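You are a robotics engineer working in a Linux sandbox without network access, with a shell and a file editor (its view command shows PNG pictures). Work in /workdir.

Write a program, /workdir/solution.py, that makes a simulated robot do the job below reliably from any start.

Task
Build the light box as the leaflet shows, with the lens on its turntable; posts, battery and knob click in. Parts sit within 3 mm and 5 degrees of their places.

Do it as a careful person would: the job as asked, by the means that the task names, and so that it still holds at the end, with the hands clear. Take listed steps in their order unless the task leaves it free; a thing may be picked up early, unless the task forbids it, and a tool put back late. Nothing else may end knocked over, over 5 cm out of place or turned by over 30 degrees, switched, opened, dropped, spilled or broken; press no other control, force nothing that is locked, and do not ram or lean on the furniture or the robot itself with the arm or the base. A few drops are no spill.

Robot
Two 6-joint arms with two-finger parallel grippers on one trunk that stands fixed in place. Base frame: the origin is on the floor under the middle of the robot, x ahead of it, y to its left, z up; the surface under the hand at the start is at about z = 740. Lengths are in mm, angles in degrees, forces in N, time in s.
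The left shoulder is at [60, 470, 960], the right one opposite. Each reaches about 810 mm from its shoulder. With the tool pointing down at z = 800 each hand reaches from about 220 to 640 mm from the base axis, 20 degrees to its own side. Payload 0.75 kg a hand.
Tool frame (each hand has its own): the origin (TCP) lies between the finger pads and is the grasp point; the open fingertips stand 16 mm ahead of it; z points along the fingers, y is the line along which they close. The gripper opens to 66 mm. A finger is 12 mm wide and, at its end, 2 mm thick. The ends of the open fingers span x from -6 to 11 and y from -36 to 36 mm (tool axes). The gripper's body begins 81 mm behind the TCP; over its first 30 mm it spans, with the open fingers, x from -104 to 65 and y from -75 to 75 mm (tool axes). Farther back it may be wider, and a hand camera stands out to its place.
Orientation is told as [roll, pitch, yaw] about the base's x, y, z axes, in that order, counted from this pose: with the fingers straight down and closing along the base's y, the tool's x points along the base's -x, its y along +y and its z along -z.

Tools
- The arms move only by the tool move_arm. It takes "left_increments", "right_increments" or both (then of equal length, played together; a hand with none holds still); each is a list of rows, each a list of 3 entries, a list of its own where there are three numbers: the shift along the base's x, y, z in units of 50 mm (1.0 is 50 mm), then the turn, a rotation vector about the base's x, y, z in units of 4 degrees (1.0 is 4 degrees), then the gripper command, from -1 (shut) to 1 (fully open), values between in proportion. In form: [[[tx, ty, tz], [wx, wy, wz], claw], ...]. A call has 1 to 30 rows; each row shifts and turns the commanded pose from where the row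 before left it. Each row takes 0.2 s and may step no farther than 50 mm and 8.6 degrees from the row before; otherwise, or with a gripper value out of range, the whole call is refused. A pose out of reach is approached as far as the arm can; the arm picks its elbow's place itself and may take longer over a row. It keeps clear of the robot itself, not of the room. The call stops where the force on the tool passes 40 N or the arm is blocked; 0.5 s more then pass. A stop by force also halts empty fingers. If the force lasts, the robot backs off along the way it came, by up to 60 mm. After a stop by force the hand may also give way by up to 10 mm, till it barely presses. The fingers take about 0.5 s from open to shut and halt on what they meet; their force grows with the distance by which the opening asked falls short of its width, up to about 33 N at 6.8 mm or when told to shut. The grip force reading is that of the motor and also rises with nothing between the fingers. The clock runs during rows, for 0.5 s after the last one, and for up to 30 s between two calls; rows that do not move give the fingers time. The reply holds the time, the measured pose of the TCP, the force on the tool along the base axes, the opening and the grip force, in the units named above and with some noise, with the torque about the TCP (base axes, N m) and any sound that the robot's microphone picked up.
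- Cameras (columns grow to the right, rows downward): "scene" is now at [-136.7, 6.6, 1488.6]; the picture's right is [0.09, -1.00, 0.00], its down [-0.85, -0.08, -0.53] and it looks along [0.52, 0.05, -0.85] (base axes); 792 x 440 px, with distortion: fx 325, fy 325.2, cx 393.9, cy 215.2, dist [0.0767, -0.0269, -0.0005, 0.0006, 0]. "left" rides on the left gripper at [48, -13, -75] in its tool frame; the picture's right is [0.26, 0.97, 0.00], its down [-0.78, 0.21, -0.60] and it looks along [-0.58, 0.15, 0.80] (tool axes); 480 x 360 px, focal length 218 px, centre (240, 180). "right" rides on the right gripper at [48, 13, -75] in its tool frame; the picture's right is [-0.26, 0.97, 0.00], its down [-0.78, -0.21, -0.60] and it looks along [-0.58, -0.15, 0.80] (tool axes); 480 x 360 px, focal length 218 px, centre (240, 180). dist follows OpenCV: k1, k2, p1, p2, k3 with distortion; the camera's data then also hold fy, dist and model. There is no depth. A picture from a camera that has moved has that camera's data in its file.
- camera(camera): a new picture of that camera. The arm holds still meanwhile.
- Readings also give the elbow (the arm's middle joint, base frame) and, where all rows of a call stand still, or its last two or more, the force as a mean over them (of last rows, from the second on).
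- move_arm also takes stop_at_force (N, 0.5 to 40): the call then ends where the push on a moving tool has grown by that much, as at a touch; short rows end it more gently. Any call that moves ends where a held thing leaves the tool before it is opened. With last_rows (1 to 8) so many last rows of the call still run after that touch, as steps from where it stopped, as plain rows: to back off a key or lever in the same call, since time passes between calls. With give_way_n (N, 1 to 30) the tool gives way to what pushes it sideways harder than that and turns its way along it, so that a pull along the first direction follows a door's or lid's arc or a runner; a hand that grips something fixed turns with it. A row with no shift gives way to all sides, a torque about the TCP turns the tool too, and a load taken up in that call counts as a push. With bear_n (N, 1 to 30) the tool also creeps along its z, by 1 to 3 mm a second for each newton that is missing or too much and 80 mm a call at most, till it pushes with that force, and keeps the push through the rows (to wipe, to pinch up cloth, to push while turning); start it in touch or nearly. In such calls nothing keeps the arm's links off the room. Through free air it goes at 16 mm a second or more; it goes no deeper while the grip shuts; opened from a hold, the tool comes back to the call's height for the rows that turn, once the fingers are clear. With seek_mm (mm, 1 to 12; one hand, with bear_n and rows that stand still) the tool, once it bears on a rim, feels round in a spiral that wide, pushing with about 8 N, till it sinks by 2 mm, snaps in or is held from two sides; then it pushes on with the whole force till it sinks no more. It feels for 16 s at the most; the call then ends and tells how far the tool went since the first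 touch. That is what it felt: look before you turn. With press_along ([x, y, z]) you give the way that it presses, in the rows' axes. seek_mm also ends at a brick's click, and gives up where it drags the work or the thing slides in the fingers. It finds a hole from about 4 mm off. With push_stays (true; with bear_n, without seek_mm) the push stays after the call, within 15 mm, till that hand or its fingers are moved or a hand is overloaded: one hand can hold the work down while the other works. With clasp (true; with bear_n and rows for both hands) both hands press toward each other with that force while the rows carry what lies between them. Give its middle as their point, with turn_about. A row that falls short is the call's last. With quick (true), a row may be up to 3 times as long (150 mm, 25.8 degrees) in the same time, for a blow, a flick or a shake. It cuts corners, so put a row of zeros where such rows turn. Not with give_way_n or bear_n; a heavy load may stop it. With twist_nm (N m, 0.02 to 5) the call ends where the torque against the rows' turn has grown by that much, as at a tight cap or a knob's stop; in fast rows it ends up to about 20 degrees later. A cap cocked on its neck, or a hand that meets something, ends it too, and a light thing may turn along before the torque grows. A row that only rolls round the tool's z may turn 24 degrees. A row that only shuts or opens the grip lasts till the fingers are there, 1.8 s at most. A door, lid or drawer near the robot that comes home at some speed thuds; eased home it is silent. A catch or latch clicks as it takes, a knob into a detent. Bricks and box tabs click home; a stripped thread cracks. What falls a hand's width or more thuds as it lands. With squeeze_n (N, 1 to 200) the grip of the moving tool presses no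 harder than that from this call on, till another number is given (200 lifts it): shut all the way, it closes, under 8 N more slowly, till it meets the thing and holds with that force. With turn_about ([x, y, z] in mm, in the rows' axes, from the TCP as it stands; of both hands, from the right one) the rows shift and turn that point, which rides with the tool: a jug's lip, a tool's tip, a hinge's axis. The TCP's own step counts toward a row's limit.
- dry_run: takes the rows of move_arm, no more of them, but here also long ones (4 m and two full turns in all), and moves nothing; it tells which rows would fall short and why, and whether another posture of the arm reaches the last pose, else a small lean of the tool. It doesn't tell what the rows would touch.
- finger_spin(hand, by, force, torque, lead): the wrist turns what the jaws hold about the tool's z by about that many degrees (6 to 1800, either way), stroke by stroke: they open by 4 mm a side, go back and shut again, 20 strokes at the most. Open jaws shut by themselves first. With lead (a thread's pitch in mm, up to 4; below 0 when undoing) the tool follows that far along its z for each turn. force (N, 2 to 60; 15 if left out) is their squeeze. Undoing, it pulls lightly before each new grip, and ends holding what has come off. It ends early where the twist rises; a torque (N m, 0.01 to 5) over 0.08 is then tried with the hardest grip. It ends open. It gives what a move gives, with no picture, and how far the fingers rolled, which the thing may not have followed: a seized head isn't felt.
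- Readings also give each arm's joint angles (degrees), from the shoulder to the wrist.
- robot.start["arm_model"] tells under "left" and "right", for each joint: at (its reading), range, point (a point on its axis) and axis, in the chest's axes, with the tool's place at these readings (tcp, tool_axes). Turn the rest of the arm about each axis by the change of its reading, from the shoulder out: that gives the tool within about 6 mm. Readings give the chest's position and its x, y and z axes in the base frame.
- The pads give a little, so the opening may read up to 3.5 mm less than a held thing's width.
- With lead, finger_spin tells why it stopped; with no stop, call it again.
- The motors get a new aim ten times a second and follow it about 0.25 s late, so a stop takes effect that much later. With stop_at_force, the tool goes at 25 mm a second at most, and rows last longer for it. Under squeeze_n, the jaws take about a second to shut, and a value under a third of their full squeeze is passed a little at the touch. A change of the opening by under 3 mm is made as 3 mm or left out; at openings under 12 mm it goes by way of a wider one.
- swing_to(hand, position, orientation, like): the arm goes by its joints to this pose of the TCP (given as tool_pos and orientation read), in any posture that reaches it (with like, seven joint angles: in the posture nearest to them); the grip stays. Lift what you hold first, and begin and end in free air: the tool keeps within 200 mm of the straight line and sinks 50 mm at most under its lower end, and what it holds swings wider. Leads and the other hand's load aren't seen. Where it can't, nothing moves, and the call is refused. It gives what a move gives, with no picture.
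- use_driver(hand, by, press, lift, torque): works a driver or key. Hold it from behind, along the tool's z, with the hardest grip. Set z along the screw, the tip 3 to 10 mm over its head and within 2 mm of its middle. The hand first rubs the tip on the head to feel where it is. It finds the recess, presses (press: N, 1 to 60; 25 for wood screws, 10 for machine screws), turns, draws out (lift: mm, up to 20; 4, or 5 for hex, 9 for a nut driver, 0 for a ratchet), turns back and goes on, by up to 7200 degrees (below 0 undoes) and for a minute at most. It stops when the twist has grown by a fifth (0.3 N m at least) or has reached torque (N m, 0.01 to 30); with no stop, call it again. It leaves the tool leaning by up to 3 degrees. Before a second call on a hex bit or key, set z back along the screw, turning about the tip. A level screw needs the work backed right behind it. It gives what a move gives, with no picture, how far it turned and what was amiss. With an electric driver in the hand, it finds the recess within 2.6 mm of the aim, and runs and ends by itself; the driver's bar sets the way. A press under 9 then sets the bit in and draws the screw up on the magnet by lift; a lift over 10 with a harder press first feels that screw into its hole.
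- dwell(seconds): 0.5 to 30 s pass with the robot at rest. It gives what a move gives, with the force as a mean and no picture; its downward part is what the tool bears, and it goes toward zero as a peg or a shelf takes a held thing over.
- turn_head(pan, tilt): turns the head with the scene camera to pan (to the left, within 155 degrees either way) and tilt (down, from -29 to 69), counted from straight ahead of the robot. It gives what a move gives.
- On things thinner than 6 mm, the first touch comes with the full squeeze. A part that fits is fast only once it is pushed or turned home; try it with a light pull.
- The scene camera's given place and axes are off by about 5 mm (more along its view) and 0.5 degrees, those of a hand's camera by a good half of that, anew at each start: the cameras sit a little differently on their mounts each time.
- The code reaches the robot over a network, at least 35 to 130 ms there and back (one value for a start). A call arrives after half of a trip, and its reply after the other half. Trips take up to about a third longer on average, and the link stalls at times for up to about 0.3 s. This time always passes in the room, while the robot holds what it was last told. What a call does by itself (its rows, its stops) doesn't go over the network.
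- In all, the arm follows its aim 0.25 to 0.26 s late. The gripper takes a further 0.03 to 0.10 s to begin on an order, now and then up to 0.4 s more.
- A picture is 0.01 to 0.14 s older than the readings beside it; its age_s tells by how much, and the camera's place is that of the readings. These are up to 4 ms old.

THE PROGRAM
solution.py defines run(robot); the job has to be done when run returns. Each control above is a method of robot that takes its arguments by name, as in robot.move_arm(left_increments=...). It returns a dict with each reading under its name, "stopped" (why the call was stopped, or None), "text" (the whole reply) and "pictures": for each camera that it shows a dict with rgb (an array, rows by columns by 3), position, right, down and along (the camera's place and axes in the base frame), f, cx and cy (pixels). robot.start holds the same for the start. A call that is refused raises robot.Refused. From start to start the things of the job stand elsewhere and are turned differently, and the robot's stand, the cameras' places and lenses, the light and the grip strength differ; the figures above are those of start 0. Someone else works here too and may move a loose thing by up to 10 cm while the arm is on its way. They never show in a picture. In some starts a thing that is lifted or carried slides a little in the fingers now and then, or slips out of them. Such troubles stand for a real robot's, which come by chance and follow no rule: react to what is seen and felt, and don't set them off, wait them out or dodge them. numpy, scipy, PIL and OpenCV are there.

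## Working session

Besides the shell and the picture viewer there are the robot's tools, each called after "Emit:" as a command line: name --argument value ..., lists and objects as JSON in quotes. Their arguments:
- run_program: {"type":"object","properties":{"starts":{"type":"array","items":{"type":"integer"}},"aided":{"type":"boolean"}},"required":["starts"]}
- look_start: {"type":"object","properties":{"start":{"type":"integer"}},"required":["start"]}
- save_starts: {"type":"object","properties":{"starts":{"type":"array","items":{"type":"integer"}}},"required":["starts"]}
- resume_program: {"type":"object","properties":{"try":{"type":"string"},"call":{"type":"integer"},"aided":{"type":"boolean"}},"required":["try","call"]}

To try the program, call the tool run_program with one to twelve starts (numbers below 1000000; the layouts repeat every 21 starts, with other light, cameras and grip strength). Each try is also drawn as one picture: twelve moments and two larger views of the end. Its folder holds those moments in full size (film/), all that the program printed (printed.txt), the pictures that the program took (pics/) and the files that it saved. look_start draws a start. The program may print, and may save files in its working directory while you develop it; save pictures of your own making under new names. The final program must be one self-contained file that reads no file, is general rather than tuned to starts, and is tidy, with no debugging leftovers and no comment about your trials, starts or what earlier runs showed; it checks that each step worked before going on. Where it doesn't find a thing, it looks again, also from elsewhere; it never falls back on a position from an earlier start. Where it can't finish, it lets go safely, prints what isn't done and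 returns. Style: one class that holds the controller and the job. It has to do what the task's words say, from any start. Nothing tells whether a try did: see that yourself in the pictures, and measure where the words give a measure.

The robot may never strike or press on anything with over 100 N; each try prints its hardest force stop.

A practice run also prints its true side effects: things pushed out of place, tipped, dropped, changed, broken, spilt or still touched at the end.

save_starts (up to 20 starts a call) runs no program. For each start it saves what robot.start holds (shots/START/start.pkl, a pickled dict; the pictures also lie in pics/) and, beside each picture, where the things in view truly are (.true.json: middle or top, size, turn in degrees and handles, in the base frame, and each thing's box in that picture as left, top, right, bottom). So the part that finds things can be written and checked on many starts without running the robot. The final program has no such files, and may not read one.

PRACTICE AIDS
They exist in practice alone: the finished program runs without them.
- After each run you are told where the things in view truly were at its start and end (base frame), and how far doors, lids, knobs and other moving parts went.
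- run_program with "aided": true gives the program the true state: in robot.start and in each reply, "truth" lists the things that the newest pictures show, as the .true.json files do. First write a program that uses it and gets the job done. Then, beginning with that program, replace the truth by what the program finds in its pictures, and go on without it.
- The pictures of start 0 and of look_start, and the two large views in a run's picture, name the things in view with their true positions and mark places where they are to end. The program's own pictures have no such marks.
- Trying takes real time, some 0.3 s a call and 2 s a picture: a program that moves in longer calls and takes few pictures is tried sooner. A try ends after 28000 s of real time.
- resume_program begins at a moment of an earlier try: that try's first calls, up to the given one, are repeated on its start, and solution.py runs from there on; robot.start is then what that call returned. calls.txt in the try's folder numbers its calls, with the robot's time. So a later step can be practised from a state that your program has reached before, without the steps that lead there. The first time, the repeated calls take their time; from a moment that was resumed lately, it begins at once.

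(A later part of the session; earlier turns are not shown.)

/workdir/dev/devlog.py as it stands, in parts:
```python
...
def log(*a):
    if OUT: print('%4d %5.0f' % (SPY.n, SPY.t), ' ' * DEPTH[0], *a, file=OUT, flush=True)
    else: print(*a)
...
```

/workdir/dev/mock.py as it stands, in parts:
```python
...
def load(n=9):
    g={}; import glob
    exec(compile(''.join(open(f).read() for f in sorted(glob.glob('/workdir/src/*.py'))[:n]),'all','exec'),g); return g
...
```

```bash
cd /workdir; cat src/5_*.py src/6_*.py
```

```text
    # ------------------------------------------------------------ planning

    def room(self, but=None):
        placed = [(self.world(body), body.solids) for body in self.parts + [self.deck] if body is not but]
        leaflet = [] if self.table is None else [(self.table @ LEAFLET[0], LEAFLET[1])]
        return arrange(placed + leaflet + [(frame(), SURROUNDINGS)])

    def solve(self, arm, T):
        return joints_for(arm.side, T @ inv(arm.flange.T @ arm.tool.T))

    def tool_at(self, arm, q):
        return links(arm.side, q)[-1] @ arm.flange.T @ arm.tool.T

    def hand_at(self, arm, T, gap):
        return put(T, arm.hand[:, :3] + (np.asarray(gap)[..., None] / 2 * arm.hand[:, 4])[..., None] * Y)

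    def balls(self, arm, q, gap):
        """Centres and radii of the balls that fill hand and arm."""
        _, shoulder, elbow, _, wrist, flange = links(arm.side, q)
        shoulder, elbow, wrist = (T[..., None, :3, 3] for T in (shoulder, elbow, wrist))
        fore = wrist + (elbow - wrist) * np.linspace(0.15, 1, 6)[:, None]
        upper = elbow + (shoulder - elbow) * np.array([[0.2], [0.4]])
        hand = self.hand_at(arm, flange @ arm.flange.T @ arm.tool.T, gap)
        return np.concatenate([hand, fore, upper], -2), np.r_[arm.hand[:, 3], [42] * 5, [52] * 3]

    def clearance(self, arm, q, gap, room, load=None, others=None):
        """The least gap between an arm, with a load, and the room or other balls."""
        centres, radii = self.balls(arm, q, gap)
        if load is not None:
            carried = put(self.tool_at(arm, q) @ load.T, load.kind.balls[:, :3])
            centres, radii = np.concatenate([centres, carried], -2), np.r_[radii, load.kind.balls[:, 3]]
        gaps = (distance(centres, room) - radii).min(-1)
        return gaps if others is None else np.minimum(gaps, apart(centres, radii, others[:, :3], others[:, 3]) - 10)

    def route(self, arm, goal, margin):
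        """Joint postures that lead to a goal clear of everything, or None."""
        room, others = self.room(arm.load), self.blockers(arm)
        ends = np.array([self.posture(arm), goal])
        spare = self.clearance(arm, ends, arm.gap, room, arm.load, others) - 1.5

        def free(q):
            needed = np.minimum(margin, (spare + 0.12 * norm((q[:, None] - ends) * LEVERS)).min(1))
            return self.clearance(arm, q, arm.gap, room, arm.load, others) >= needed

        def linked(a, b):
            between = np.linspace(a, b, 3 + int(norm((b - a) * LEVERS) / 15))
            return free(between[2::4]).all() and free(between).all()

        if spare[1] < -4:
            return None
        if linked(*ends):
            return ends
        share = np.clip(self.random.uniform(-0.2, 1.2, (500, 1)), 0, 1)
        scatter = self.random.normal(size=(500, 6)) * [12, 14, 14, 16, 16, 12] + [0, -14, 0, 0, 0, 0]
        vias = ends[0] + share * (ends[1] - ends[0]) + scatter * self.random.uniform(0.05, 1.2, (500, 1))**1.5
        vias = vias[np.isfinite(strain(vias))]
        vias = vias[free(vias)]
        lengths = norm((vias[:, None] - ends) * LEVERS)
        firsts, lasts = [], []
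        for via in vias[np.argsort(lengths.sum(1))[:140]]:
            first, last = linked(ends[0], via), linked(via, ends[1])
            if first and last:
                return np.array([ends[0], via, ends[1]])
            pairs = [(via, b) for b in lasts[-4:] if first] + [(a, via) for a in firsts[-4:] if last]
            for a, b in pairs:
                if linked(a, b):
                    return np.array([ends[0], a, b, ends[1]])
            firsts += [via] * bool(first)
            lasts += [via] * bool(last)
        return None

    def reach_cost(self, arm, tools, rise, leeway=0):
        """Strain of gripping or letting go at tool frames, with the way in along the fingers and the way up."""
        q = self.solve(arm, np.stack([tools, tools @ shift(z=-STAND_OFF), shift(z=rise) @ tools]))
        return np.where(np.abs(q - q[0]).max((0, -1)) < 50, strain(q, leeway).max(0), np.inf)

    def crowding(self, arm, tools, widths, rise, room, leeway=0):
        """Cost of how near the same moves come to other things."""
        stops = [(tools @ shift(z=-back), opening(widths)) for back in (0, 12, 28, STAND_OFF)]
        stops += [(shift(z=up) @ tools, widths) for up in (rise / 2, rise)]
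        gaps, alive = np.full(len(tools), 30.0), np.arange(len(tools))
        for T, gap in stops:
            gaps[alive] = np.minimum(gaps[alive], leeway + self.clearance(arm, self.solve(arm, T[alive]), gap[alive], room))
            alive = np.flatnonzero(gaps > 0)
        return np.where(gaps > 0, 5 / (np.abs(gaps) + 1.5), np.inf)

    def access(self, arm, sort, T, grips, widths, rise, room, leeway=0):
        """For each grip on a part at T, the least cost among the part's like turns and the tool frame for it."""
        tools = each(T @ sort.turns, grips).reshape(len(sort.turns), len(grips), 4, 4)
        costs = self.reach_cost(arm, tools, rise, leeway)
        costs += norm((self.solve(arm, tools) - [40, 10, 70, 0, 70, 0]) * [0, 0, 0, 1, 0, 1]) / 150
        open_ = np.isfinite(costs)
        costs[open_] += self.crowding(arm, tools[open_], np.broadcast_to(widths, costs.shape)[open_], rise, room, leeway)
        return costs.min(0), tools[costs.argmin(0), np.arange(len(grips))]

    def final_grips(self, part, place):
        """For each arm, the cost of building the part in with each grip."""
        sort, room = part.kind, self.room(part)
        goal = self.world(self.deck) @ place
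        return [sort.costs + self.access(arm, sort, goal, sort.grips, sort.widths, sort.entry + 14, room)[0]
                for arm in self.arms]

    def plan_set_down(self, arm, part, grip, width, finals):
        """Where to put a part down so that a hand can take it with a final grip."""
        sort, room, deck = part.kind, self.room(part), self.world(self.deck)
        spots = np.vstack([grid([-72, -36, 0, 36, 72], [-72, -36, 0, 36, 72]), grid([-115, -70], [-200, -260, -320])])
        lying = each(spin(Z, np.arange(0, 360, 15)), np.array([
            shift(z=-put(rest, skin(sort.solids))[:, 2].min()) @ shift(*-put(rest, [sort.middle])[0, :2]) @ rest
            for rest in sort.rests]))
        poses = deck @ each(frame(np.c_[spots, ground(spots)]), lying)
        above = distance(put(shift(z=40) @ poses, sort.balls[:, :3]), room)
        beside = distance(put(shift(z=14) @ poses, sort.balls[:, :3]), room)
        costs = self.reach_cost(arm, poses @ grip, 30)
        open_ = np.flatnonzero(np.isfinite(costs) & ((np.minimum(above, beside) - sort.balls[:, 3]).min(1) > 9))
        costs = costs[open_] + self.crowding(arm, poses[open_] @ grip, np.full(len(open_), width), 30, room)
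        keep = np.argsort(costs + self.random.uniform(0, 1, len(costs)))[:min(150, np.isfinite(costs).sum())]
        poses, costs, plans = poses[open_][keep], costs[keep], []
        for taker, final in zip(self.arms, finals):
            good = np.argsort(final)[:min(24, np.isfinite(final).sum())]
            grips = each(sort.turns[::1 + len(sort.turns) // 13], sort.grips[good])
            if len(grips) and len(poses):
                which = np.resize(good, len(grips))
                tools = each(poses, grips)
                totals = (costs[:, None] + final[which]).ravel() + self.reach_cost(taker, tools, sort.rise)
                widths = np.resize(sort.widths[which], len(tools))
                best, cost = cheapest(totals, lambda k: self.crowding(taker, tools[k], widths[k], sort.rise, room))
                if best is not None:
                    plans.append(Record(cost=cost, pose=poses[best // len(grips)], taker=None))
        return min(plans, key=lambda plan: plan.cost, default=None)

    def plan_hand_over(self, arm, part, grip, width, finals):
        """How to hold a part out so that the other hand can take it with a final grip."""
        sort, taker, room = part.kind, self.other(arm), self.room(part)
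        final = finals[taker is self.arms[1]]
        good = np.argsort(final)[:min(60, np.isfinite(final).sum())]
        grips = each(sort.turns[::1 + len(sort.turns) // 13], sort.grips[good])
        which, radii = np.resize(good, len(grips)), arm.hand[:, 3]
        gaps = np.full(len(grips), 30.0)
        for leaving, coming in ((0, 0), (25, 0), (0, 25)):
            giving = self.hand_at(arm, grip @ shift(z=-leaving), opening(width))
            taking = self.hand_at(taker, grips @ shift(z=-coming), opening(sort.widths[which]))
            gaps = np.minimum(gaps, apart(taking, radii, giving, radii))
        grips, which, gaps = grips[gaps > 4], which[gaps > 4], gaps[gaps > 4]
        if not len(grips):
            return None
        turns = pointing(*grid(np.arange(-120, 121, 20), np.arange(0, 106, 15), [-90, -45, 0, 45, 90, 180]).T)
        poses = turns @ inv(frame(axes=grip[:3, :3])) @ frame(-sort.middle)
        poses = each(frame(grid([330, 410], [-140, -70, 0, 70, 140], [1030, 1080])), poses)
        costs = self.reach_cost(arm, poses @ grip, 0) + 1.5 * (1 - poses[:, 2, 2]) + (poses[:, 2, 3] - 900) / 150
        keep = np.argsort(costs + self.random.uniform(0, 1.5, len(costs)))[:min(400, np.isfinite(costs).sum())]
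        poses, tools = poses[keep], each(poses[keep], grips)
        totals = (costs[keep, None] + final[which] + 15 / gaps).ravel() + self.reach_cost(taker, tools, 0)
        load = Record(T=inv(grip), kind=sort)

        def crowded(k):
            giving, taking = self.solve(arm, poses[k // len(grips)] @ grip), self.solve(taker, tools[k] @ shift(z=-20))
            gap = np.minimum(self.clearance(arm, giving, WIDEST, room, load), self.clearance(taker, taking, WIDEST, room))
            (a, a_radii), (b, b_radii) = self.balls(arm, giving, width), self.balls(taker, taking, width)
            return np.where((gap > 25) & (apart(a[:, -12:], a_radii[-12:], b, b_radii) > 20)
                            & (apart(a, a_radii, b[:, -12:], b_radii[-12:]) > 20), 0, np.inf)

        best, cost = cheapest(totals, crowded)
        if best is None:
            return None
        return Record(cost=cost, pose=poses[best // len(grips)], taker=taker, grip=grips[best % len(grips)],
                      width=sort.widths[which[best % len(grips)]])

    def plan_change(self, arm, part, grip, width, finals):
        """The best way from a grip to a final one."""
        plan = self.plan_set_down(arm, part, grip, width, finals) if part.kind.set_down else None
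        return plan or self.plan_hand_over(arm, part, grip, width, finals)

    def plan_pick(self, part, finals, direct_only=False):
        """The arm and grip with which to take up a resting part."""
        sort, room, T = part.kind, self.room(part), self.world(part)
        costs, tools = (np.concatenate(column) for column in zip(*[
            self.access(arm, sort, T, sort.grips, sort.widths, sort.rise, room) for arm in self.arms]))

        def pick(k, cost):
            return Record(cost=cost, part=part, arm=self.arms[k // len(sort.grips)], grip=inv(T) @ tools[k],
                          width=sort.widths[k % len(sort.grips)])

        direct = costs + np.concatenate(finals)
        plans = [pick(direct.argmin(), direct.min())] if np.isfinite(direct.min()) else []
        if direct.min() > 9 and not direct_only:
            costs = costs + np.tile(sort.costs, 2)
            for k in np.argsort(costs + self.random.uniform(0, 2, len(costs)))[:min(30, np.isfinite(costs).sum())]:
                plan = pick(k, costs[k] + 3)
                change = self.plan_change(plan.arm, part, plan.grip, plan.width, finals)
                if change:
                    plan.cost += change.cost
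                    plans.append(plan)
                if len(plans) > 3:
                    break
        return min(plans, key=lambda plan: plan.cost, default=None)

    def plan_fetch(self, sort, place):
        parts = self.loose(sort)
        finals = self.final_grips(parts[0], place)
        plans = [plan for part in parts if (plan := self.plan_pick(part, finals, direct_only=True))]
        if min((plan.cost for plan in plans), default=np.inf) > 9:
            plans += [plan for part in parts[:2] if (plan := self.plan_pick(part, finals))]
        return min(plans, key=lambda plan: plan.cost, default=None)

    def plan_board(self, sort, place, cost):
        """Where the deck should stand for a step to cost much less than now, or None."""
        deck, best = self.deck.T, None
        x, y = self.table[:2, 3]
        nearest = max(NEAREST_DECK, x - 210 - place[0, 3] + 12)
        for goal in grid(np.unique(np.maximum([nearest, nearest + 40], NEAREST_DECK)), [y, y + 35]):
            self.deck.T = frame(np.r_[goal, deck[2, 3]], deck[:3, :3])
            plan = self.plan_fetch(sort, place)
            if plan and plan.cost + 3 + abs(goal[1] - y) / 35 < cost and norm(goal - deck[:2, 3]) > 20:
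                best, cost = goal, plan.cost + 3 + abs(goal[1] - y) / 35
        self.deck.T = deck
        return best

    def plan_drag(self, way):
        """The arm and tool frame with which fingertips on the deck slide the board along a way without turning it."""
        points = grid([-85, -65], np.arange(-75, 76, 15), [0])
        lever = np.abs(np.cross(put(self.deck.T, points) - put(self.deck.T, [BOARD_MIDDLE]), unit(way))[:, 2])
        choices = grid(np.arange(-90, 91, 15), np.arange(0, 61, 10), [-45, 0, 45])
        tools = each(frame(put(self.deck.T, points)), pointing(*choices.T) @ frame(-TIP))
        base = (lever[:, None] / 20 + (choices[:, 1] / 30)**2 + np.abs(choices[:, 2]) / 45).ravel()
        room, plans = self.room(), []
        for arm in self.arms:
            costs = base + self.reach_cost(arm, tools, 30) + self.reach_cost(arm, frame(1.1 * way) @ tools, 30)
            best, cost = cheapest(costs, lambda k: self.crowding(arm, shift(z=12) @ tools[k], np.zeros(len(k)), 20, room))
            plans += [] if best is None else [(cost, arm, tools[best])]
        if not plans:
            raise RuntimeError("no hand reaches the deck to slide the board")
        return min(plans, key=lambda plan: plan[0])[1:]

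    def viewpoint(self, arm, points, others=None, unlike=(), nearest=130, margin=20):
        """A posture from which an arm's camera sees points well, if possible from another side than before."""
        middle = points.mean(0)
        ray = camera_mount(arm.side)[:3, :3] @ unit([0, -0.2, 1])
        aimed = frame(axes=Rotation.align_vectors([Z], [ray])[0].as_matrix())
        choices = grid(np.array([1, 1.3, 1.7, 2.3, 3.1]) * nearest, np.arange(-150, 151, 15), [15, 30, 45, 60, 72],
                       [-90, -60, -30, 0, 30, 60, 90, 180])
        looks = pointing(*choices[:, 1:].T)
        tools = frame(middle) @ looks @ shift(z=-choices[:, 0]) @ aimed @ frame(-arm.camera.T[:3, 3])
        q = self.solve(arm, tools)
        costs = 0.3 * strain(q) + 3 * np.log(choices[:, 0]) + ((choices[:, 2] - 45) / 35)**2
        costs += norm((q - self.posture(arm)) * LEVERS) / 900
        for direction in unlike:
            costs += 3 * np.maximum(looks[:, :3, 2] @ direction, 0)**8
        room, others = self.room(), self.blockers(arm) if others is None else others
        view = Record(arm=Record(gap=WIDEST), camera=arm.camera, dist=None, focal=218, centre=(240, 180),
                      free=np.pad(np.ones((330, 450), np.float32), 15))
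        self.mask_fingers(view)

        def unseen(k):
            eyes = tools[k] @ arm.camera.T
            shown = sample(view.free, project(view, put(inv(eyes), points))) > 0.99
            shown &= ~hidden(eyes[:, None, :3, 3], points, room, others)
            clear = self.clearance(arm, q[k], WIDEST, room, None, others) > margin
            return np.where(clear & shown.any(1), -4 * np.log(shown.mean(1) + 0.01), np.inf)

        best, cost = cheapest(costs, unseen, 64, 14)
        return None if best is None else Record(q=q[best], cost=cost, along=unit(middle - put(tools[best], [arm.camera.T[:3, 3]])[0]))

    # ------------------------------------------------------------ moving

    def send(self, arm, orders):
        """Plays joint orders as rows. Gives the reason for a stop, if any."""
        for at in range(0, len(orders), 30):
            poses = links(arm.side, np.vstack([arm.order, orders[at:at + 30]]))[-1]
            shifts, turns = np.diff(poses[:, :3, 3], axis=0), untwist(poses[1:] @ inv(poses[:-1]))[:, 3:]
            rows = [[(by / 50).tolist(), (turn / 4).tolist(), arm.claw] for by, turn in zip(shifts, turns)]
            reply = self.robot.move_arm(**{arm.name + "_increments": rows})
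            before, arm.order = arm.read, orders[at:at + 30][-1]
            self.take_readings(reply)
            self.wander(arm, norm((arm.read - before) * LEVERS))
            self.clicks += "click" in str(reply.get("sound") or "")
            if reply["stopped"]:
                self.rest(arm)
                return reply["stopped"]
        return None

    def rest(self, arm):
        """Takes the posture that the arm has come to as the one that it was told."""
        arm.aim, arm.order = arm.read.copy(), arm.read.copy()

    def wander(self, arm, way):
        """The farther a hand goes, the less its present error tells about the next."""
        kept = np.exp(-(way / 250)**1.5)
        arm.tool.T = twist(kept * untwist(arm.tool.T))
        self.cov[arm.tool.at] *= kept
        self.cov[:, arm.tool.at] *= kept
        self.doubt(arm.tool, np.sqrt(1 - kept**2) * np.array(DRIFT))

    def follow(self, arm, postures, touching=False):
        """Moves through postures, leading each joint by the slack that friction holds it in."""
        aims = paced(arm.side, np.vstack([arm.aim, postures - arm.offset]))
        lead, orders = np.clip(arm.order - arm.aim, -SLACK, SLACK), []
        for aim, step in zip(aims, np.diff(np.vstack([arm.aim, aims]), axis=0)):
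            lead = np.clip(lead + 12 * step, -SLACK, SLACK)
            orders.append(aim + lead)
        arm.aim = aims[-1]
        stopped = self.send(arm, np.array(orders + [orders[-1], orders[-1], arm.aim]))
        if stopped:
            raise RuntimeError(f"the {arm.name} arm was stopped: {stopped}")
        if not touching:
            self.rest(arm)

    def aimed(self, arm):
        return self.tool_at(arm, arm.aim + arm.offset)

    def straight(self, arm, T):
        """Postures on the straight line from where the tool is aimed to T."""
        start = self.aimed(arm)
        step = untwist(inv(start) @ T)
        q = self.solve(arm, start @ twist(np.linspace(0, 1, 2 + int(norm(step) / 10))[1:, None] * step))
        if not np.isfinite(strain(q, 4)).all() or np.abs(q[-1] - arm.aim).max() > 90:
            raise RuntimeError(f"the {arm.name} arm can't go straight there")
        return q

    def slide(self, arm, T, touching=False):
        """Goes straight to T. Gives by how much the tool fell short, in the base frame."""
        self.follow(arm, self.straight(arm, T), touching)
        return T[:3, 3] - self.world(arm.tool)[:3, 3]

    def settle(self, arm, T, heading, point=PAD, within=0.25):
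        """Brings a point of the tool exactly to its place, each joint arriving the way that it will go on."""
        for _ in range(5):
            goal = self.solve(arm, T)
            way = np.sign(self.solve(arm, frame(5 * heading) @ T) - goal)
            self.follow(arm, np.array([goal - way * (0.08 + 0.45 * SLACK), goal]))
            error = untwist(inv(T @ frame(point)) @ self.world(arm.tool) @ frame(point))
            error[:3] = T[:3, :3] @ error[:3]
            if norm(np.cross(error[:3], heading)) < within and norm(error[:3]) < 1.2 and norm(error[3:]) < 0.4:
                return

    def pushing(self, arm, q, point, force):
        """How far the orders must lie beyond a posture for the hand to push so at a point."""
        give = force @ joint_steps(arm.side, q, frame(point))[:3] / RAD / 1000 / STIFFNESS
        return give + np.clip(12 * give, -SLACK, SLACK)

    def set_gap(self, arm, gap):
        claw = float(2 * gap / WIDEST - 1)
        if claw != arm.claw:
            arm.claw = claw
            self.send(arm, arm.order[None])

    def travel(self, arm, goal):
        """Goes round everything to a posture; the other arm makes way where it must."""
        other = self.other(arm)
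        path = self.route(arm, goal, 22)
        if path is None and other.load is None and not self.parked(other):
            self.park(other)
            path = self.route(arm, goal, 22)
        for margin in (12, 5):
            path = self.route(arm, goal, margin) if path is None else path
        if path is None:
            raise RuntimeError(f"no free way for the {arm.name} arm")
        self.rest(arm)
        self.follow(arm, path[1:])

    def parked(self, arm):
        return np.abs(self.posture(arm) - PARKED).max() < 5

    def park(self, *arms):
        for arm in arms:
            if not self.parked(arm):
                path = next((path for margin in (22, 12, 5, 0) if (path := self.route(arm, PARKED, margin)) is not None), None)
                if path is None:
                    raise RuntimeError(f"the {arm.name} arm can't get clear")
                self.rest(arm)
                self.follow(arm, path[1:])

    def sweep(self, arm, tools):
        """The balls of an arm at tool frames that it is about to go to."""
        centres, radii = self.balls(arm, self.solve(arm, np.array(tools)), WIDEST)
        return np.c_[centres.reshape(-1, 3), np.tile(radii, len(tools))]

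    def make_way(self, arm, tools):
        other = self.other(arm)
        if self.clearance(other, self.posture(other), other.gap, self.room(), None, self.sweep(arm, tools)) < 8:
            self.park(other)
```

```bash
cd /workdir; cat src/7_*.py
```

```text
    # ------------------------------------------------------------ finding

    def survey(self):
        """Finds the deck and the parts, and learns the errors of arms and cameras."""
        for arm in self.arms:
            self.follow(arm, PARKED[None])
        self.find_deck()
        for sort, T in RACKED:
            self.new_part(sort, T, [1, 0.7, 0.7, 0.7, 0.7, 2 if sort is POST else 0.5], racked=True)
        self.take_stock()
        for arm in self.arms:
            self.calibrate(arm)
            self.park(arm)

    def find_deck(self):
        poses = each(frame(grid(np.arange(340, 660, 6), np.arange(-300, 240, 6), [DECK_HEIGHT])), spin(Z, [-6, -3, 0, 3, 6]))
        border = rim(-110, 110, -110, 110, 0, step=30)
        for pan, tilt in ((0, 45), (10, 52), (-10, 40)):
            self.robot.turn_head(pan=pan, tilt=tilt)
            view = self.take_picture()
            brightness = cv2.GaussianBlur(view.image.mean(2), (0, 0), 1)
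            inside, outside = (sample(brightness, project(view, put(inv(self.head.T) @ poses, border[:, :3] + by * border[:, 9:12])))
                               for by in (-7, 7))
            self.deck.T = poses[(np.clip(inside - outside, -20, 14) + inside / 25).mean(1).argmax()]
            self.doubt(self.deck, [8, 8, 1.5, 0.05, 0.05, 2], anew=True)
            if self.fit(view, self.deck, 0.6):
                self.table = self.deck.T
                return
        raise RuntimeError("the deck is not to be seen")

    def calibrate(self, arm):
        """Looks at the deck and the fingers from several sides."""
        sides, good = [], 0
        for nearest in (230, 200, 170, 170, 200, 230):
            spot = self.viewpoint(arm, put(self.deck.T, DECK_EDGES[::6, :3] + Z), unlike=sides, nearest=nearest, margin=50)
            self.travel(arm, spot.q)
            sides.append(spot.along)
            view = self.take_picture(arm)
            self.fit(view, arm.tool)
            self.mask_fingers(view)
            good += self.fit(view, self.deck, 0.6) > 0
            if good == 3:
                return
        raise RuntimeError(f"the {arm.name} camera doesn't see the deck")

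    def loose(self, sort):
        return [part for part in self.parts if part.kind is sort and part.place is None]

    def missing(self, sort):
        return sum(other is sort for other, _ in STEPS) - sum(part.kind is sort for part in self.parts)

    def forget(self, part):
        self.parts = [other for other in self.parts if other is not part]

    def spot(self, view, sort, spots=WORK_AREA):
        """Adds a part of a sort where a view shows one."""
        T, merit = self.detect(view, sort, spots)
        if merit < 0.3:
            return None
        T, uneven = settled(sort, T)
        part = self.new_part(sort, T, FIXED)
        self.doubt_rest(part, 4, 8, uneven)
        return part

    def doubt_rest(self, part, far, turn, uneven):
        tilt = 7 if uneven else 0.3
        about = inv(part.T) @ frame(put(part.T, [part.kind.middle])[0])
        lean = tilt * min(1, 40 / part.solids[0, 3:5].max())
        self.doubt(part, [far, far, 3 if uneven else 0.4, lean, lean, turn if len(part.kind.turns) < 9 else 0.1], about, anew=True)

    def take_stock(self):
        """Looks over the whole table with the head."""
        self.park(*[arm for arm in self.arms if arm.load is None])
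        view = self.look()
        for sort in (LENS, BAR, BATTERY, KNOB, RAIL, TURNTABLE):
            for _ in range(self.missing(sort)):
                self.spot(view, sort)

    def inspect(self, points, *bodies, arms=None, **wishes):
        """Has a free hand look at points from the best place for it."""
        spots = [(spot, arm) for arm in arms or self.arms
                 if arm.load is None and (spot := self.viewpoint(arm, points, **wishes))]
        if not spots:
            raise RuntimeError("no hand can get a view")
        spot, arm = min(spots, key=lambda pair: pair[0].cost)
        self.travel(arm, spot.q)
        view = self.look(arm, *bodies)
        view.along = spot.along
        return view

    def outline(self, part):
        points = skin(part.solids[:1] + [0, 0, 0, 1.5, 1.5, 0, 0], 12)
        points = put(self.world(part), points[self.random.permutation(len(points))[:60]])
        return points[distance(points, self.room()) > -0.5] + 1.5 * Z

    def search(self, sort):
        """Looks for a missing part with the head, then from near by."""
        self.take_stock()
        for x, y in SEARCH_PLACES:
            if self.loose(sort):
                return
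            patch = grid(x + np.arange(-60, 61, 30), y + np.arange(-60, 61, 30), [0])
            patch[:, 2] = ground(patch) + 10
            view = self.inspect(put(self.deck.T, patch), nearest=170)
            self.spot(view, sort, WORK_AREA[norm(WORK_AREA - [x, y]) < 220])
        if not self.loose(sort):
            raise RuntimeError(f"the {sort.name} is not to be found")

    def examine(self, part):
        """Measures a loose part from near by, from up to three sides."""
        sort, sides = part.kind, []
        for _ in range(3):
            was = part.T[:2, 3] + (part.T[:3, :3] @ sort.middle)[:2]
            view = self.inspect(self.outline(part), unlike=sides, nearest=110 + part.solids[0, 3:6].max() / 2)
            sides.append(view.along)
            self.forget(part)
            again = self.spot(view, sort, was + grid(*[np.arange(-24, 25, 1.5)] * 2))
            again = again or self.spot(view, sort, was + grid(*[np.arange(-120, 121, 3)] * 2))
            if again is None:
                raise RuntimeError(f"the {sort.name} is not where it was")
            part = again
            if self.fit(view, part):
                part.sure = True
                return
        self.forget(part)
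        raise RuntimeError(f"the {sort.name} can't be made out")

    # ------------------------------------------------------------ handling

    def holds(self, arm):
        return arm.load is not None and (arm.width < 5 or arm.gap > arm.width - 4.5)

    def grasp(self, arm, part, grip, width):
        """Closes a hand on a resting or held part."""
        def tool(back):
            return self.world(part) @ grip @ shift(z=-back)

        if part.parent is self.deck:
            self.make_way(arm, [tool(0), tool(STAND_OFF), shift(z=part.kind.rise) @ tool(0)])
        self.set_gap(arm, opening(width))
        self.travel(arm, self.solve(arm, tool(STAND_OFF)))
        if not self.look(arm, part).met[0]:
            part.sure = False
            raise RuntimeError(f"the {part.name} is not where it was")
        heading = tool(0)[:3, 2]
        self.settle(arm, tool(24), heading, within=0.4 if width > 60 else 0.8)
        short = self.slide(arm, tool(0), touching=True)
        if short @ heading > 3.5:
            self.slide(arm, tool(STAND_OFF))
            part.sure = False
            raise RuntimeError(f"the fingers met something on their way to the {part.name}")
        self.set_gap(arm, 0)
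        if not width - 4.5 < arm.gap < width + 2:
            self.let_go(arm, width)
            part.sure = False
            raise RuntimeError(f"the fingers did not close on the {part.name}")
        about = self.world(arm.tool) @ frame(PAD)
        seat = untwist(inv(about) @ self.world(part) @ grip @ frame(PAD)) * [1, 0, 1, 0, 1, 0]
        part.parent, part.T = arm.tool, frame(PAD) @ twist(seat) @ frame(-PAD) @ inv(grip)
        self.hang(part, arm.tool, [1.2, 0.3, 1.2, 0.6, 2, 0.6], about)
        arm.load, arm.width = part, width

    def let_go(self, arm, width):
        """Opens a hand and draws it back along its fingers."""
        self.send(arm, arm.read[None])
        self.rest(arm)
        self.set_gap(arm, opening(width))
        arm.load = None
        self.slide(arm, self.aimed(arm) @ shift(z=-STAND_OFF))

    def put_down(self, arm, spread):
        part = arm.load
        self.hang(part, self.deck, spread, frame(self.world(part)[:3, 3]))
        self.let_go(arm, arm.width)

    def check_load(self, arm):
        """Measures how the load sits in the fingers."""
        part = arm.load
        self.doubt(part, SLIDE, inv(part.T) @ frame(PAD))
        return self.holds(arm) and self.look(arm, part).met[0]

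    def pick(self, plan):
        arm, part = plan.arm, plan.part
        self.grasp(arm, part, plan.grip, plan.width)
        self.slide(arm, shift(z=part.kind.rise) @ self.aimed(arm))
        self.check_load(arm)

    def hand_over(self, arm, plan):
        part = arm.load
        self.travel(arm, self.solve(arm, plan.pose @ inv(part.T)))
        self.check_load(arm)
        self.grasp(plan.taker, part, plan.grip, plan.width)
        self.let_go(arm, arm.width)
        self.check_load(plan.taker)

    def set_down(self, arm, plan):
        part = arm.load
        self.make_way(arm, [shift(z=up) @ plan.pose @ inv(part.T) @ shift(z=-back) for up, back in ((30, 0), (0, STAND_OFF))])
        self.travel(arm, self.solve(arm, shift(z=30) @ plan.pose @ inv(part.T)))
        self.check_load(arm)
        self.settle(arm, shift(z=8) @ plan.pose @ inv(part.T), -Z, within=2)
        self.slide(arm, shift(z=-1.5) @ plan.pose @ inv(part.T), touching=True)
        self.put_down(arm, [2, 2, 1, 2, 2, 3])
        part.sure = bool(self.look(arm, part).met[0])

    def fetch(self, sort, place):
        """Takes up the handiest loose part of a sort, bringing the board nearer if none can be had."""
        if not self.loose(sort):
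            self.search(sort)
        for part in self.loose(sort):
            if not part.sure:
                self.examine(part)
        plan = self.plan_fetch(sort, place)
        if plan is None or plan.cost > 11:
            move = self.plan_board(sort, place, np.inf if plan is None else plan.cost)
            if move is not None:
                self.move_board(move)
                return self.fetch(sort, place)
        if plan is None:
            raise RuntimeError(f"the {sort.name} is out of reach")
        self.pick(plan)

    def move_board(self, goal):
        """Slides the work board over the table, fingertips pressed on the deck, till the deck's middle is at a goal."""
        for force in (16, 22, 28, 28):
            way = np.r_[goal - self.deck.T[:2, 3], 0]
            if norm(way) < 8:
                return
            arm, T = self.plan_drag(way)
            self.make_way(arm, [T, frame(way) @ T])
            self.set_gap(arm, 0)
            self.travel(arm, self.solve(arm, shift(z=30) @ T))
            self.slide(arm, T, touching=True)
            tips = frame(np.linspace(0, 1 + 6 / norm(way), 2 + int(norm(way) / 5))[:, None] * way) @ T
            orders = [q - arm.offset + self.pushing(arm, q, put(tip, [TIP])[0], -force * Z + drag * unit(way))
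                      for q, tip, drag in zip(self.solve(arm, tips), tips, np.minimum(3 * np.arange(len(tips)), 9))]
            self.send(arm, np.array([(arm.order + orders[0]) / 2] + orders))
            self.send(arm, arm.read[None])
            self.rest(arm)
            self.deck.T = frame((self.world(arm.tool) - T)[:3, 3] * [0.9, 0.9, 0]) @ self.deck.T
            self.doubt(self.deck, [5 + norm(way) / 6, 5 + norm(way) / 12, 0.1, 0.02, 0.02, 2])
            self.slide(arm, shift(z=30) @ self.aimed(arm))
            for part in self.parts:
                if part.place is None and not part.racked:
                    self.forget(part)
            self.take_stock()

    # ------------------------------------------------------------ building in

    def watch(self, arm, tools, sides):
        """Has the other hand look at where a load is about to go in."""
        part = arm.load
        self.doubt(part, np.array(SLIDE) / 2, inv(part.T) @ frame(PAD))
        posts = [other for other in self.parts if other.kind is POST and other.place is not None]
        view = self.inspect(put(self.world(part), part.kind.sights), *posts, part, arms=[self.other(arm)],
                            others=self.sweep(arm, tools), unlike=sides, nearest=part.kind.nearest)
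        sides.append(view.along)
        return view.met[-1]

    def lower(self, arm, tool, heights):
        """Takes a load down step by step. Tells whether it went all the way."""
        for height in heights:
            if self.slide(arm, tool(height), touching=True)[2] < -1.8:
                return False
        return True

    def press(self, arm, point):
        """Pushes straight down, harder each time, till it clicks."""
        clicks = self.clicks
        for force in (10, 20, 30, 38):
            order = arm.read + self.pushing(arm, self.posture(arm), point, -force * Z)
            stopped = self.send(arm, np.array([(arm.order + order) / 2, order, order]))
            if self.clicks > clicks or stopped:
                break
        self.doubt(self.deck, [1.5, 1.5, 0.01, 0.01, 0.01, 0.3])
        return self.clicks > clicks

    def insert(self, arm, place, grip):
        part, sort = arm.load, arm.load.kind
        turn = min(sort.turns, key=lambda turn: norm(untwist(inv(self.deck.T @ place @ turn @ inv(part.T)) @ grip)))

        def tool(height):
            return shift(z=height) @ self.deck.T @ place @ turn @ inv(part.T)

        hover = sort.entry + 14
        tools = [tool(hover), tool(0), tool(0) @ shift(z=-STAND_OFF)]
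        self.make_way(arm, tools)
        self.travel(arm, self.solve(arm, tool(hover)))
        self.check_load(arm)
        sides = [unit(self.world(part)[:3, 3] - self.world(arm.camera)[:3, 3])]
        for attempt in range(4):
            self.watch(arm, tools, sides)
            foot = put(part.T, [sort.foot])[0]
            self.settle(arm, tool(sort.entry + 5), -Z, foot)
            self.look(self.other(arm), part)
            self.settle(arm, tool(sort.entry + 5), -Z, foot)
            if self.lower(arm, tool, sort.descent):
                break
            self.slide(arm, tool(hover))
        else:
            raise RuntimeError(f"the {sort.name} does not go in")
        if sort.clicks:
            self.press(arm, put(self.world(part), [sort.foot])[0])
        else:
            self.slide(arm, tool(-1), touching=True)
        self.put_down(arm, [1.5, 1.5, 1.5, 1, 1, 1.5])
        self.look(self.other(arm), part)
        self.look(arm, part)
        part.place = place
        if not self.seated(part):
            part.place = None
            raise RuntimeError(f"the {sort.name} is not home")
        if sort.clicks:
            part.T = place @ turn
            self.doubt(part, [0.2, 0.2, 0.2, 0.1, 0.1, 0.3], anew=True)

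    def seated(self, part):
        sort = part.kind
        errors = untwist(frame(-sort.middle) @ inv(part.place @ sort.turns) @ part.T @ frame(sort.middle))
        error = errors[norm(errors[:, 3:]).argmin()]
        angle = norm(error[3:5] if len(sort.turns) > 9 else error[3:])
        return norm(error[:3]) < 2.3 and angle < 3.5 and (error[2] < 1.2 or not sort.clicks)

    def build_in(self, sort, place):
        if not any(arm.load for arm in self.arms):
            self.fetch(sort, place)
        for _ in range(4):
            arm = next(arm for arm in self.arms if arm.load)
            part, grip = arm.load, inv(arm.load.T)
            cost, tool = self.access(arm, sort, self.deck.T @ place, grip[None], arm.width, sort.entry + 14,
                                     self.room(part), leeway=2)
            if cost[0] < 12:
                return self.insert(arm, place, tool[0])
            plan = self.plan_change(arm, part, grip, arm.width, self.final_grips(part, place))
            if plan is None:
                raise RuntimeError(f"no way to take the {sort.name} as it must go in")
            if plan.taker:
                self.hand_over(arm, plan)
            else:
                self.set_down(arm, plan)
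                self.fetch(sort, place)

    def build(self):
        self.survey()
        for sort, place in STEPS:
            self.step(sort, place)
        self.park(*self.arms)

    def step(self, sort, place):
        for attempt in range(3):
            try:
                return self.build_in(sort, place)
            except RuntimeError as trouble:
                print(trouble)
        raise RuntimeError("given up")


def run(robot):
    LightBoxBuilder(robot).build()
```

Emit:
run_program --starts '[0,7,3]'

```text
start 0: the program ran to its end; ended at 161 s after 142 calls; force stops 0; side effects: none; picture: runs/010_start0/film.png
truly, at the start (base frame, mm): backdrop panel middle [500.0, 185.0, 819.0], turned 0.0 degrees; diffuser panel middle [500.0, 245.0, 819.0], turned 0.0 degrees; diffuser panel middle [500.0, 305.0, 819.0], turned 0.0 degrees; turntable middle [316.0, -245.0, 760.0], turned -123.0 degrees; red ringed lens middle [316.0, -373.0, 771.0], turned -4.0 degrees; top rail middle [500.0, -220.0, 759.0], turned -90.0 degrees; light bar middle [500.0, -325.0, 754.0], turned 0.0 degrees; top rail middle [500.0, -270.0, 759.0], turned -90.0 degrees; light bar middle [500.0, -380.0, 754.0], turned 0.0 degrees; grooved post middle [335.0, 150.0, 833.0], turned -90.0 degrees; grooved post middle [335.0, 210.0, 833.0], turned -90.0 degrees; grooved post middle [335.0, 270.0, 833.0], turned -90.0 degrees; grooved post middle [335.0, 330.0, 833.0], turned -90.0 degrees; lamp battery middle [602.0, 124.0, 761.0], turned 178.0 degrees; dimmer knob middle [592.0, -127.0, 757.0], turned 3.0 degrees; light box deck middle [440.0, -38.0, 764.0], turned -90.0 degrees
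truly, at the end (base frame, mm): backdrop panel middle [500.0, 185.0, 819.0], turned 0.0 degrees; diffuser panel middle [500.0, 245.0, 819.0], turned 0.0 degrees; diffuser panel middle [500.0, 305.0, 819.0], turned 0.0 degrees; turntable middle [316.0, -245.0, 760.0], turned -123.0 degrees; red ringed lens middle [316.0, -373.0, 771.0], turned -4.0 degrees; top rail middle [500.0, -220.0, 759.0], turned -90.0 degrees; light bar middle [500.0, -325.0, 754.0], turned 0.0 degrees; top rail middle [500.0, -270.0, 759.0], turned -90.0 degrees; light bar middle [500.0, -380.0, 754.0], turned 0.0 degrees; grooved post middle [335.0, 150.0, 833.0], turned -90.0 degrees; grooved post middle [335.0, 210.0, 833.0], turned -90.0 degrees; grooved post middle [335.0, 270.0, 833.0], turned -90.0 degrees; grooved post middle [335.0, 330.0, 833.0], turned -90.0 degrees; lamp battery middle [602.0, 124.0, 761.0], turned 178.0 degrees; dimmer knob middle [592.0, -127.0, 757.0], turned 3.0 degrees; white plug middle [550.0, -480.0, 745.0], turned -90.0 degrees

start 7: the program ran to its end; ended at 161 s after 142 calls; force stops 0; side effects: none; picture: runs/010_start7/film.png
truly, at the start (base frame, mm): backdrop panel middle [600.0, 185.0, 819.0], turned 0.0 degrees; diffuser panel middle [600.0, 245.0, 819.0], turned 0.0 degrees; diffuser panel middle [600.0, 305.0, 819.0], turned 0.0 degrees; turntable middle [403.0, -263.0, 760.0], turned 62.0 degrees; red ringed lens middle [410.0, -361.0, 771.0], turned 75.0 degrees; top rail middle [600.0, -220.0, 759.0], turned -90.0 degrees; light bar middle [600.0, -325.0, 754.0], turned 0.0 degrees; top rail middle [616.0, -270.0, 759.0], turned 99.0 degrees; light bar middle [600.0, -380.0, 754.0], turned 0.0 degrees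; grooved post middle [435.0, 150.0, 833.0], turned -90.0 degrees; grooved post middle [435.0, 210.0, 833.0], turned -90.0 degrees; grooved post middle [435.0, 270.0, 833.0], turned -90.0 degrees; grooved post middle [435.0, 330.0, 833.0], turned -90.0 degrees; lamp battery middle [694.0, -159.0, 761.0], turned 137.0 degrees; dimmer knob middle [704.0, 151.0, 757.0], turned -156.0 degrees; light box deck middle [540.0, -37.0, 764.0], turned -90.0 degrees
truly, at the end (base frame, mm): backdrop panel middle [600.0, 185.0, 819.0], turned 0.0 degrees; diffuser panel middle [600.0, 245.0, 819.0], turned 0.0 degrees; diffuser panel middle [600.0, 305.0, 819.0], turned 0.0 degrees; turntable middle [403.0, -263.0, 760.0], turned 62.0 degrees; red ringed lens middle [410.0, -361.0, 771.0], turned 75.0 degrees; top rail middle [600.0, -220.0, 759.0], turned -90.0 degrees; light bar middle [600.0, -325.0, 754.0], turned 0.0 degrees; top rail middle [616.0, -270.0, 759.0], turned 99.0 degrees; light bar middle [600.0, -380.0, 754.0], turned 0.0 degrees; grooved post middle [435.0, 150.0, 833.0], turned -90.0 degrees; grooved post middle [435.0, 210.0, 833.0], turned -90.0 degrees; grooved post middle [435.0, 270.0, 833.0], turned -90.0 degrees; grooved post middle [435.0, 330.0, 833.0], turned -90.0 degrees; lamp battery middle [694.0, -159.0, 761.0], turned 137.0 degrees; dimmer knob middle [704.0, 151.0, 757.0], turned -156.0 degrees

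start 3: the program ran to its end; ended at 165 s after 142 calls; force stops 0; side effects: none; picture: runs/010_start3/film.png
truly, at the start (base frame, mm): backdrop panel middle [550.0, 85.0, 819.0], turned 0.0 degrees; diffuser panel middle [550.0, 145.0, 819.0], turned 0.0 degrees; diffuser panel middle [550.0, 205.0, 819.0], turned 0.0 degrees; turntable middle [314.0, -106.0, 756.0], turned -110.0 degrees; red ringed lens middle [368.0, -445.0, 771.0], turned 69.0 degrees; top rail middle [550.0, -320.0, 759.0], turned -90.0 degrees; light bar middle [590.0, -408.0, 754.0], turned -179.0 degrees; top rail middle [550.0, -370.0, 759.0], turned -90.0 degrees; light bar middle [550.0, -480.0, 754.0], turned 0.0 degrees; grooved post middle [385.0, 50.0, 833.0], turned -90.0 degrees; grooved post middle [385.0, 110.0, 833.0], turned -90.0 degrees; grooved post middle [385.0, 170.0, 833.0], turned -90.0 degrees; grooved post middle [385.0, 230.0, 833.0], turned -90.0 degrees; lamp battery middle [663.0, -154.0, 761.0], turned -6.0 degrees; dimmer knob middle [670.0, -227.0, 757.0], turned -121.0 degrees; light box deck middle [490.0, -138.0, 764.0], turned -90.0 degrees
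truly, at the end (base frame, mm): backdrop panel middle [550.0, 85.0, 819.0], turned 0.0 degrees; diffuser panel middle [550.0, 145.0, 819.0], turned 0.0 degrees; diffuser panel middle [550.0, 205.0, 819.0], turned 0.0 degrees; turntable middle [314.0, -106.0, 756.0], turned -110.0 degrees; red ringed lens middle [368.0, -445.0, 771.0], turned 69.0 degrees; top rail middle [550.0, -320.0, 759.0], turned -90.0 degrees; light bar middle [590.0, -408.0, 754.0], turned -179.0 degrees; top rail middle [550.0, -370.0, 759.0], turned -90.0 degrees; light bar middle [550.0, -480.0, 754.0], turned 0.0 degrees; grooved post middle [385.0, 50.0, 833.0], turned -90.0 degrees; grooved post middle [385.0, 110.0, 833.0], turned -90.0 degrees; grooved post middle [385.0, 170.0, 833.0], turned -90.0 degrees; grooved post middle [385.0, 230.0, 833.0], turned -90.0 degrees; lamp battery middle [663.0, -154.0, 761.0], turned -6.0 degrees; dimmer knob middle [670.0, -227.0, 757.0], turned -121.0 degrees; red plug middle [600.0, 400.0, 746.0], turned -90.0 degrees
```

```bash
cd /workdir; cat > dev/t4.py <<'E'
import pickle, numpy as np, sys
np.set_printoptions(precision=2, suppress=True, linewidth=200)
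for st in sys.argv[1:]:
    L = pickle.load(open(f'runs/010_start{st}/log.pkl','rb'))
    prev=None
    for e in L:
        if e['side']!=1: continue
        o=e['orders'][-1]
        print('%-10s'%e['tag'], '%6.1f'%e['t'], o.round(0), 'read-order', e['read']-o, 'd', None if prev is None else (e['read']-prev).round(2) if e['tag'][:4] in('tiny','wait') else '')
        prev=e['read']
E
python3 dev/t4.py 0
```

```text
travel        4.9 [ 12. -21. 113.   0.  88.  12.] read-order [-0.24  0.63 -1.21  0.65  0.75 -0.35] d None
travel       84.4 [ 10. -15. 120.  20.  50.  30.] read-order [ 0.39 -0.77 -0.4  -0.47  0.64  0.39] d 
sweep-1      85.8 [  9. -17. 122.  19.  49.  29.] read-order [-0.03  0.31 -0.35  0.57  0.54 -0.18] d 
more-1       86.7 [  9. -18. 122.  19.  49.  29.] read-order [-0.12  0.39 -0.48  0.73  0.67 -0.17] d 
more-1       87.5 [  9. -18. 122.  18.  48.  28.] read-order [-0.    0.2  -0.22  0.36  0.34 -0.01] d 
sweep1       88.8 [ 11. -13. 118.  21.  51.  31.] read-order [-0.22 -0.87  0.62 -0.04 -0.21  0.01] d 
more1        89.6 [ 11. -12. 118.  21.  51.  31.] read-order [-0.14 -1.01  0.73 -0.23 -0.25  0.26] d 
more1        90.3 [ 11. -12. 118.  22.  52.  32.] read-order [-0.11 -0.88  0.62 -0.33 -0.24  0.44] d 
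sweep-1      91.7 [  9. -17. 122.  19.  49.  29.] read-order [ 0.11  0.13 -0.26  0.36  0.52  0.27] d 
more-1       92.4 [  9. -18. 122.  19.  49.  29.] read-order [-0.01  0.15 -0.15  0.35  0.49  0.05] d 
more-1       93.2 [  9. -18. 122.  18.  48.  28.] read-order [-0.14  0.13 -0.08  0.64  0.21 -0.24] d 
travel       95.3 [ 20.   5.  85. -20.  70.  30.] read-order [-0.47 -0.48  0.46  1.2  -0.35 -0.94] d 
sweep-1      96.7 [ 19.   3.  87. -21.  69.  29.] read-order [-0.13  1.21 -0.72  1.23  0.48 -0.66] d 
more-1       97.4 [ 19.   2.  87. -21.  69.  29.] read-order [-0.11  0.91 -0.38  1.11  0.06 -0.84] d 
more-1       98.2 [ 19.   2.  87. -22.  68.  28.] read-order [-0.04  1.12 -0.57  1.03  0.17 -0.72] d 
sweep1       99.5 [ 21.   7.  83. -19.  71.  31.] read-order [-0.39 -0.45  0.34  0.57 -0.19 -0.96] d 
more1       100.3 [ 21.   8.  83. -19.  71.  31.] read-order [-0.42 -0.42  0.4   0.71 -0.2  -0.95] d 
more1       101.0 [ 21.   8.  83. -18.  72.  32.] read-order [-0.32 -0.52  0.41  0.58 -0.23 -1.03] d 
sweep-1     102.4 [ 19.   3.  87. -21.  69.  29.] read-order [-0.12  0.96 -0.44  1.03  0.06 -0.77] d 
more-1      103.2 [ 19.   2.  87. -21.  69.  29.] read-order [-0.21  1.05 -0.47  1.19  0.07 -0.96] d 
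more-1      103.9 [ 19.   2.  87. -22.  68.  28.] read-order [-0.19  1.34 -0.79  1.15  0.33 -0.84] d 
travel      105.9 [20. 20. 70.  0. 40.  0.] read-order [-0.48  0.24  0.08  1.68  0.6  -1.78] d 
sweep-1     107.2 [19. 18. 72. -1. 39. -1.] read-order [-0.23  1.89 -0.89  1.87  0.97 -1.52] d 
more-1      108.0 [19. 17. 72. -1. 39. -1.] read-order [-0.32  1.74 -0.49  2.27  0.46 -1.98] d 
more-1      108.7 [19. 17. 72. -2. 38. -2.] read-order [-0.41  1.83 -0.74  2.51  0.67 -2.01] d 
sweep1      110.1 [21. 22. 68.  1. 41.  1.] read-order [-0.37 -0.18  0.5   0.97  0.02 -1.12] d 
more1       110.8 [21. 23. 68.  1. 41.  1.] read-order [-0.48 -0.15  0.7   2.03 -0.16 -1.99] d 
more1       111.7 [21. 23. 68.  2. 42.  2.] read-order [-0.54  0.01  0.47  1.66 -0.16 -1.72] d 
sweep-1     113.0 [19. 18. 72. -1. 39. -1.] read-order [-0.1   1.64 -0.38  1.72  0.51 -1.06] d 
more-1      113.8 [19. 17. 72. -1. 39. -1.] read-order [-0.31  1.71 -0.42  2.15  0.63 -1.51] d 
more-1      114.5 [19. 17. 72. -2. 38. -2.] read-order [-0.21  1.62 -0.23  1.88  0.34 -1.52] d 
travel      117.1 [ 25.  35.  42. -30.  80.  60.] read-order [-0.14 -0.79  1.8   0.37 -1.33 -0.27] d 
sweep-1     118.4 [ 24.  33.  44. -31.  79.  59.] read-order [ 0.13  1.7  -0.07  0.24 -0.11 -0.21] d 
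more-1      119.2 [ 24.  32.  44. -31.  79.  59.] read-order [ 0.13  1.33  0.48  0.38 -0.57 -0.12] d 
more-1      120.0 [ 24.  32.  44. -32.  78.  58.] read-order [ 0.21  1.71  0.16  0.18 -0.36 -0.19] d 
sweep1      121.3 [ 26.  37.  40. -29.  81.  61.] read-order [-0.15 -0.67  1.51 -0.1  -0.97 -0.27] d 
more1       122.0 [ 26.  38.  40. -29.  81.  61.] read-order [-0.19 -0.76  1.72 -0.15 -1.15 -0.18] d 
more1       122.8 [ 26.  38.  40. -28.  82.  62.] read-order [-0.11 -0.7   1.7  -0.2  -1.24 -0.12] d 
sweep-1     124.2 [ 24.  33.  44. -31.  79.  59.] read-order [ 0.1   1.56  0.05  0.42 -0.36 -0.28] d 
more-1      124.9 [ 24.  32.  44. -31.  79.  59.] read-order [ 0.05  1.86 -0.07  0.54 -0.18 -0.59] d 
more-1      125.8 [ 24.  32.  44. -32.  78.  58.] read-order [ 0.06  1.39  0.43  0.62 -0.59 -0.48] d 
travel      128.5 [25. 40. 40. 30. 30. 20.] read-order [-0.06 -0.13  1.02 -0.2  -0.32  0.38] d 
sweep-1     129.9 [24. 38. 42. 29. 29. 19.] read-order [ 0.05  2.36 -0.59  0.7   0.03 -0.23] d 
more-1      130.6 [24. 37. 42. 29. 29. 19.] read-order [ 0.13  2.3  -0.38  0.06  0.02  0.16] d 
more-1      131.4 [24. 37. 42. 28. 28. 18.] read-order [ 0.06  2.43 -0.37  0.88  0.09 -0.52] d 
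sweep1      132.7 [26. 42. 38. 31. 31. 21.] read-order [-0.2   0.03  0.9   0.59 -0.59 -0.55] d 
more1       133.5 [26. 43. 38. 31. 31. 21.] read-order [-0.2   0.06  0.99  0.93 -0.79 -0.71] d 
more1       134.3 [26. 43. 38. 32. 32. 22.] read-order [-0.31  0.05  0.91  0.99 -0.61 -0.86] d 
sweep-1     135.9 [24. 38. 42. 29. 29. 19.] read-order [ 0.14  2.26 -0.32  0.33  0.01  0.15] d 
more-1      136.9 [24. 37. 42. 29. 29. 19.] read-order [-0.05  2.1   0.09  1.58 -0.21 -1.32] d 
more-1      137.7 [24. 37. 42. 28. 28. 18.] read-order [ 0.04  2.31  0.05  1.24 -0.11 -0.73] d 
tiny0.0001  138.4 [24. 37. 42. 28. 28. 18.] read-order [ 0.03  2.32 -0.04  1.18 -0.03 -0.66] d [-0.01  0.01 -0.09 -0.06  0.08  0.07]
tiny0.0001  139.2 [24. 37. 42. 28. 28. 18.] read-order [ 0.03  2.3  -0.07  1.14  0.02 -0.61] d [-0.01 -0.03 -0.03 -0.04  0.05  0.05]
tiny0.0001  139.9 [24. 37. 42. 28. 28. 18.] read-order [-0.    2.26 -0.05  1.38  0.02 -0.83] d [-0.03 -0.04  0.02  0.24 -0.   -0.21]
tiny0.0001  140.7 [24. 37. 42. 28. 28. 18.] read-order [ 0.01  2.3  -0.18  1.1   0.04 -0.52] d [ 0.02  0.04 -0.13 -0.28  0.02  0.3 ]
tiny0.0001  141.4 [24. 37. 42. 28. 28. 18.] read-order [ 0.02  2.25 -0.16  1.04  0.03 -0.56] d [ 0.   -0.05  0.02 -0.05 -0.01 -0.04]
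tiny0.0001  142.2 [24. 37. 42. 28. 28. 18.] read-order [-0.01  2.26 -0.19  1.26  0.04 -0.75] d [-0.03  0.   -0.04  0.22  0.01 -0.19]
tiny0.01    142.9 [24. 37. 42. 28. 28. 18.] read-order [-0.07  2.23 -0.23  1.12  0.19 -0.6 ] d [-0.07 -0.06 -0.02 -0.16  0.13  0.14]
tiny0.01    143.7 [24. 37. 42. 28. 28. 18.] read-order [-0.09  2.26 -0.21  1.11 -0.14 -0.57] d [-0.03  0.    0.04 -0.02 -0.34  0.02]
tiny0.01    144.4 [24. 37. 42. 28. 28. 18.] read-order [-0.04  2.25 -0.22  0.84 -0.2  -0.35] d [ 0.03 -0.04  0.01 -0.28 -0.07  0.2 ]
tiny0.01    145.2 [24. 37. 42. 28. 28. 18.] read-order [-0.07  2.28 -0.28  0.88 -0.14 -0.36] d [-0.03  0.   -0.04  0.02  0.05 -0.02]
tiny0.01    146.0 [24. 37. 42. 28. 28. 18.] read-order [-0.02  2.26 -0.24  0.65 -0.19 -0.09] d [ 0.04 -0.05  0.05 -0.24 -0.07  0.25]
tiny0.01    146.7 [24. 37. 42. 28. 28. 18.] read-order [-0.04  2.28 -0.27  0.91 -0.13 -0.85] d [-0.03 -0.01 -0.01  0.25  0.04 -0.77]
tiny0.04    147.5 [24. 37. 42. 28. 28. 18.] read-order [-0.    2.34 -0.33  0.95 -0.05 -0.76] d [-0.   -0.06  0.03 -0.03  0.03  0.03]
tiny0.04    148.2 [24. 37. 42. 28. 28. 18.] read-order [ 0.01  2.34 -0.26  0.92 -0.05 -0.61] d [-0.03 -0.11  0.15 -0.09 -0.06  0.09]
tiny0.04    149.0 [24. 36. 42. 28. 28. 18.] read-order [ 0.03  2.43 -0.4   0.78 -0.25 -0.43] d [-0.02 -0.03 -0.06 -0.2  -0.26  0.12]
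tiny0.04    149.7 [24. 36. 42. 28. 28. 18.] read-order [ 0.07  2.5  -0.41  0.83 -0.24 -0.46] d [ 0.   -0.06  0.08 -0.01 -0.05 -0.09]
tiny0.04    150.5 [24. 36. 43. 28. 28. 18.] read-order [ 0.1   2.58 -0.44  0.77 -0.2  -0.19] d [-0.02 -0.03  0.05 -0.11 -0.02  0.21]
tiny0.04    151.2 [24. 36. 43. 28. 28. 18.] read-order [-0.06  2.69 -0.59  0.96  0.28 -0.57] d [-0.2  -0.02 -0.07  0.13  0.42 -0.44]
wait        156.8 [24. 36. 43. 28. 28. 18.] read-order [-0.07  2.46 -0.61  0.95  0.24 -0.64] d [-0.01 -0.23 -0.02 -0.01 -0.04 -0.07]
travel      160.7 [ 12. -21. 113.   0.  88.  12.] read-order [-0.28  0.41 -0.83  0.78  0.26 -0.4 ] d 
```

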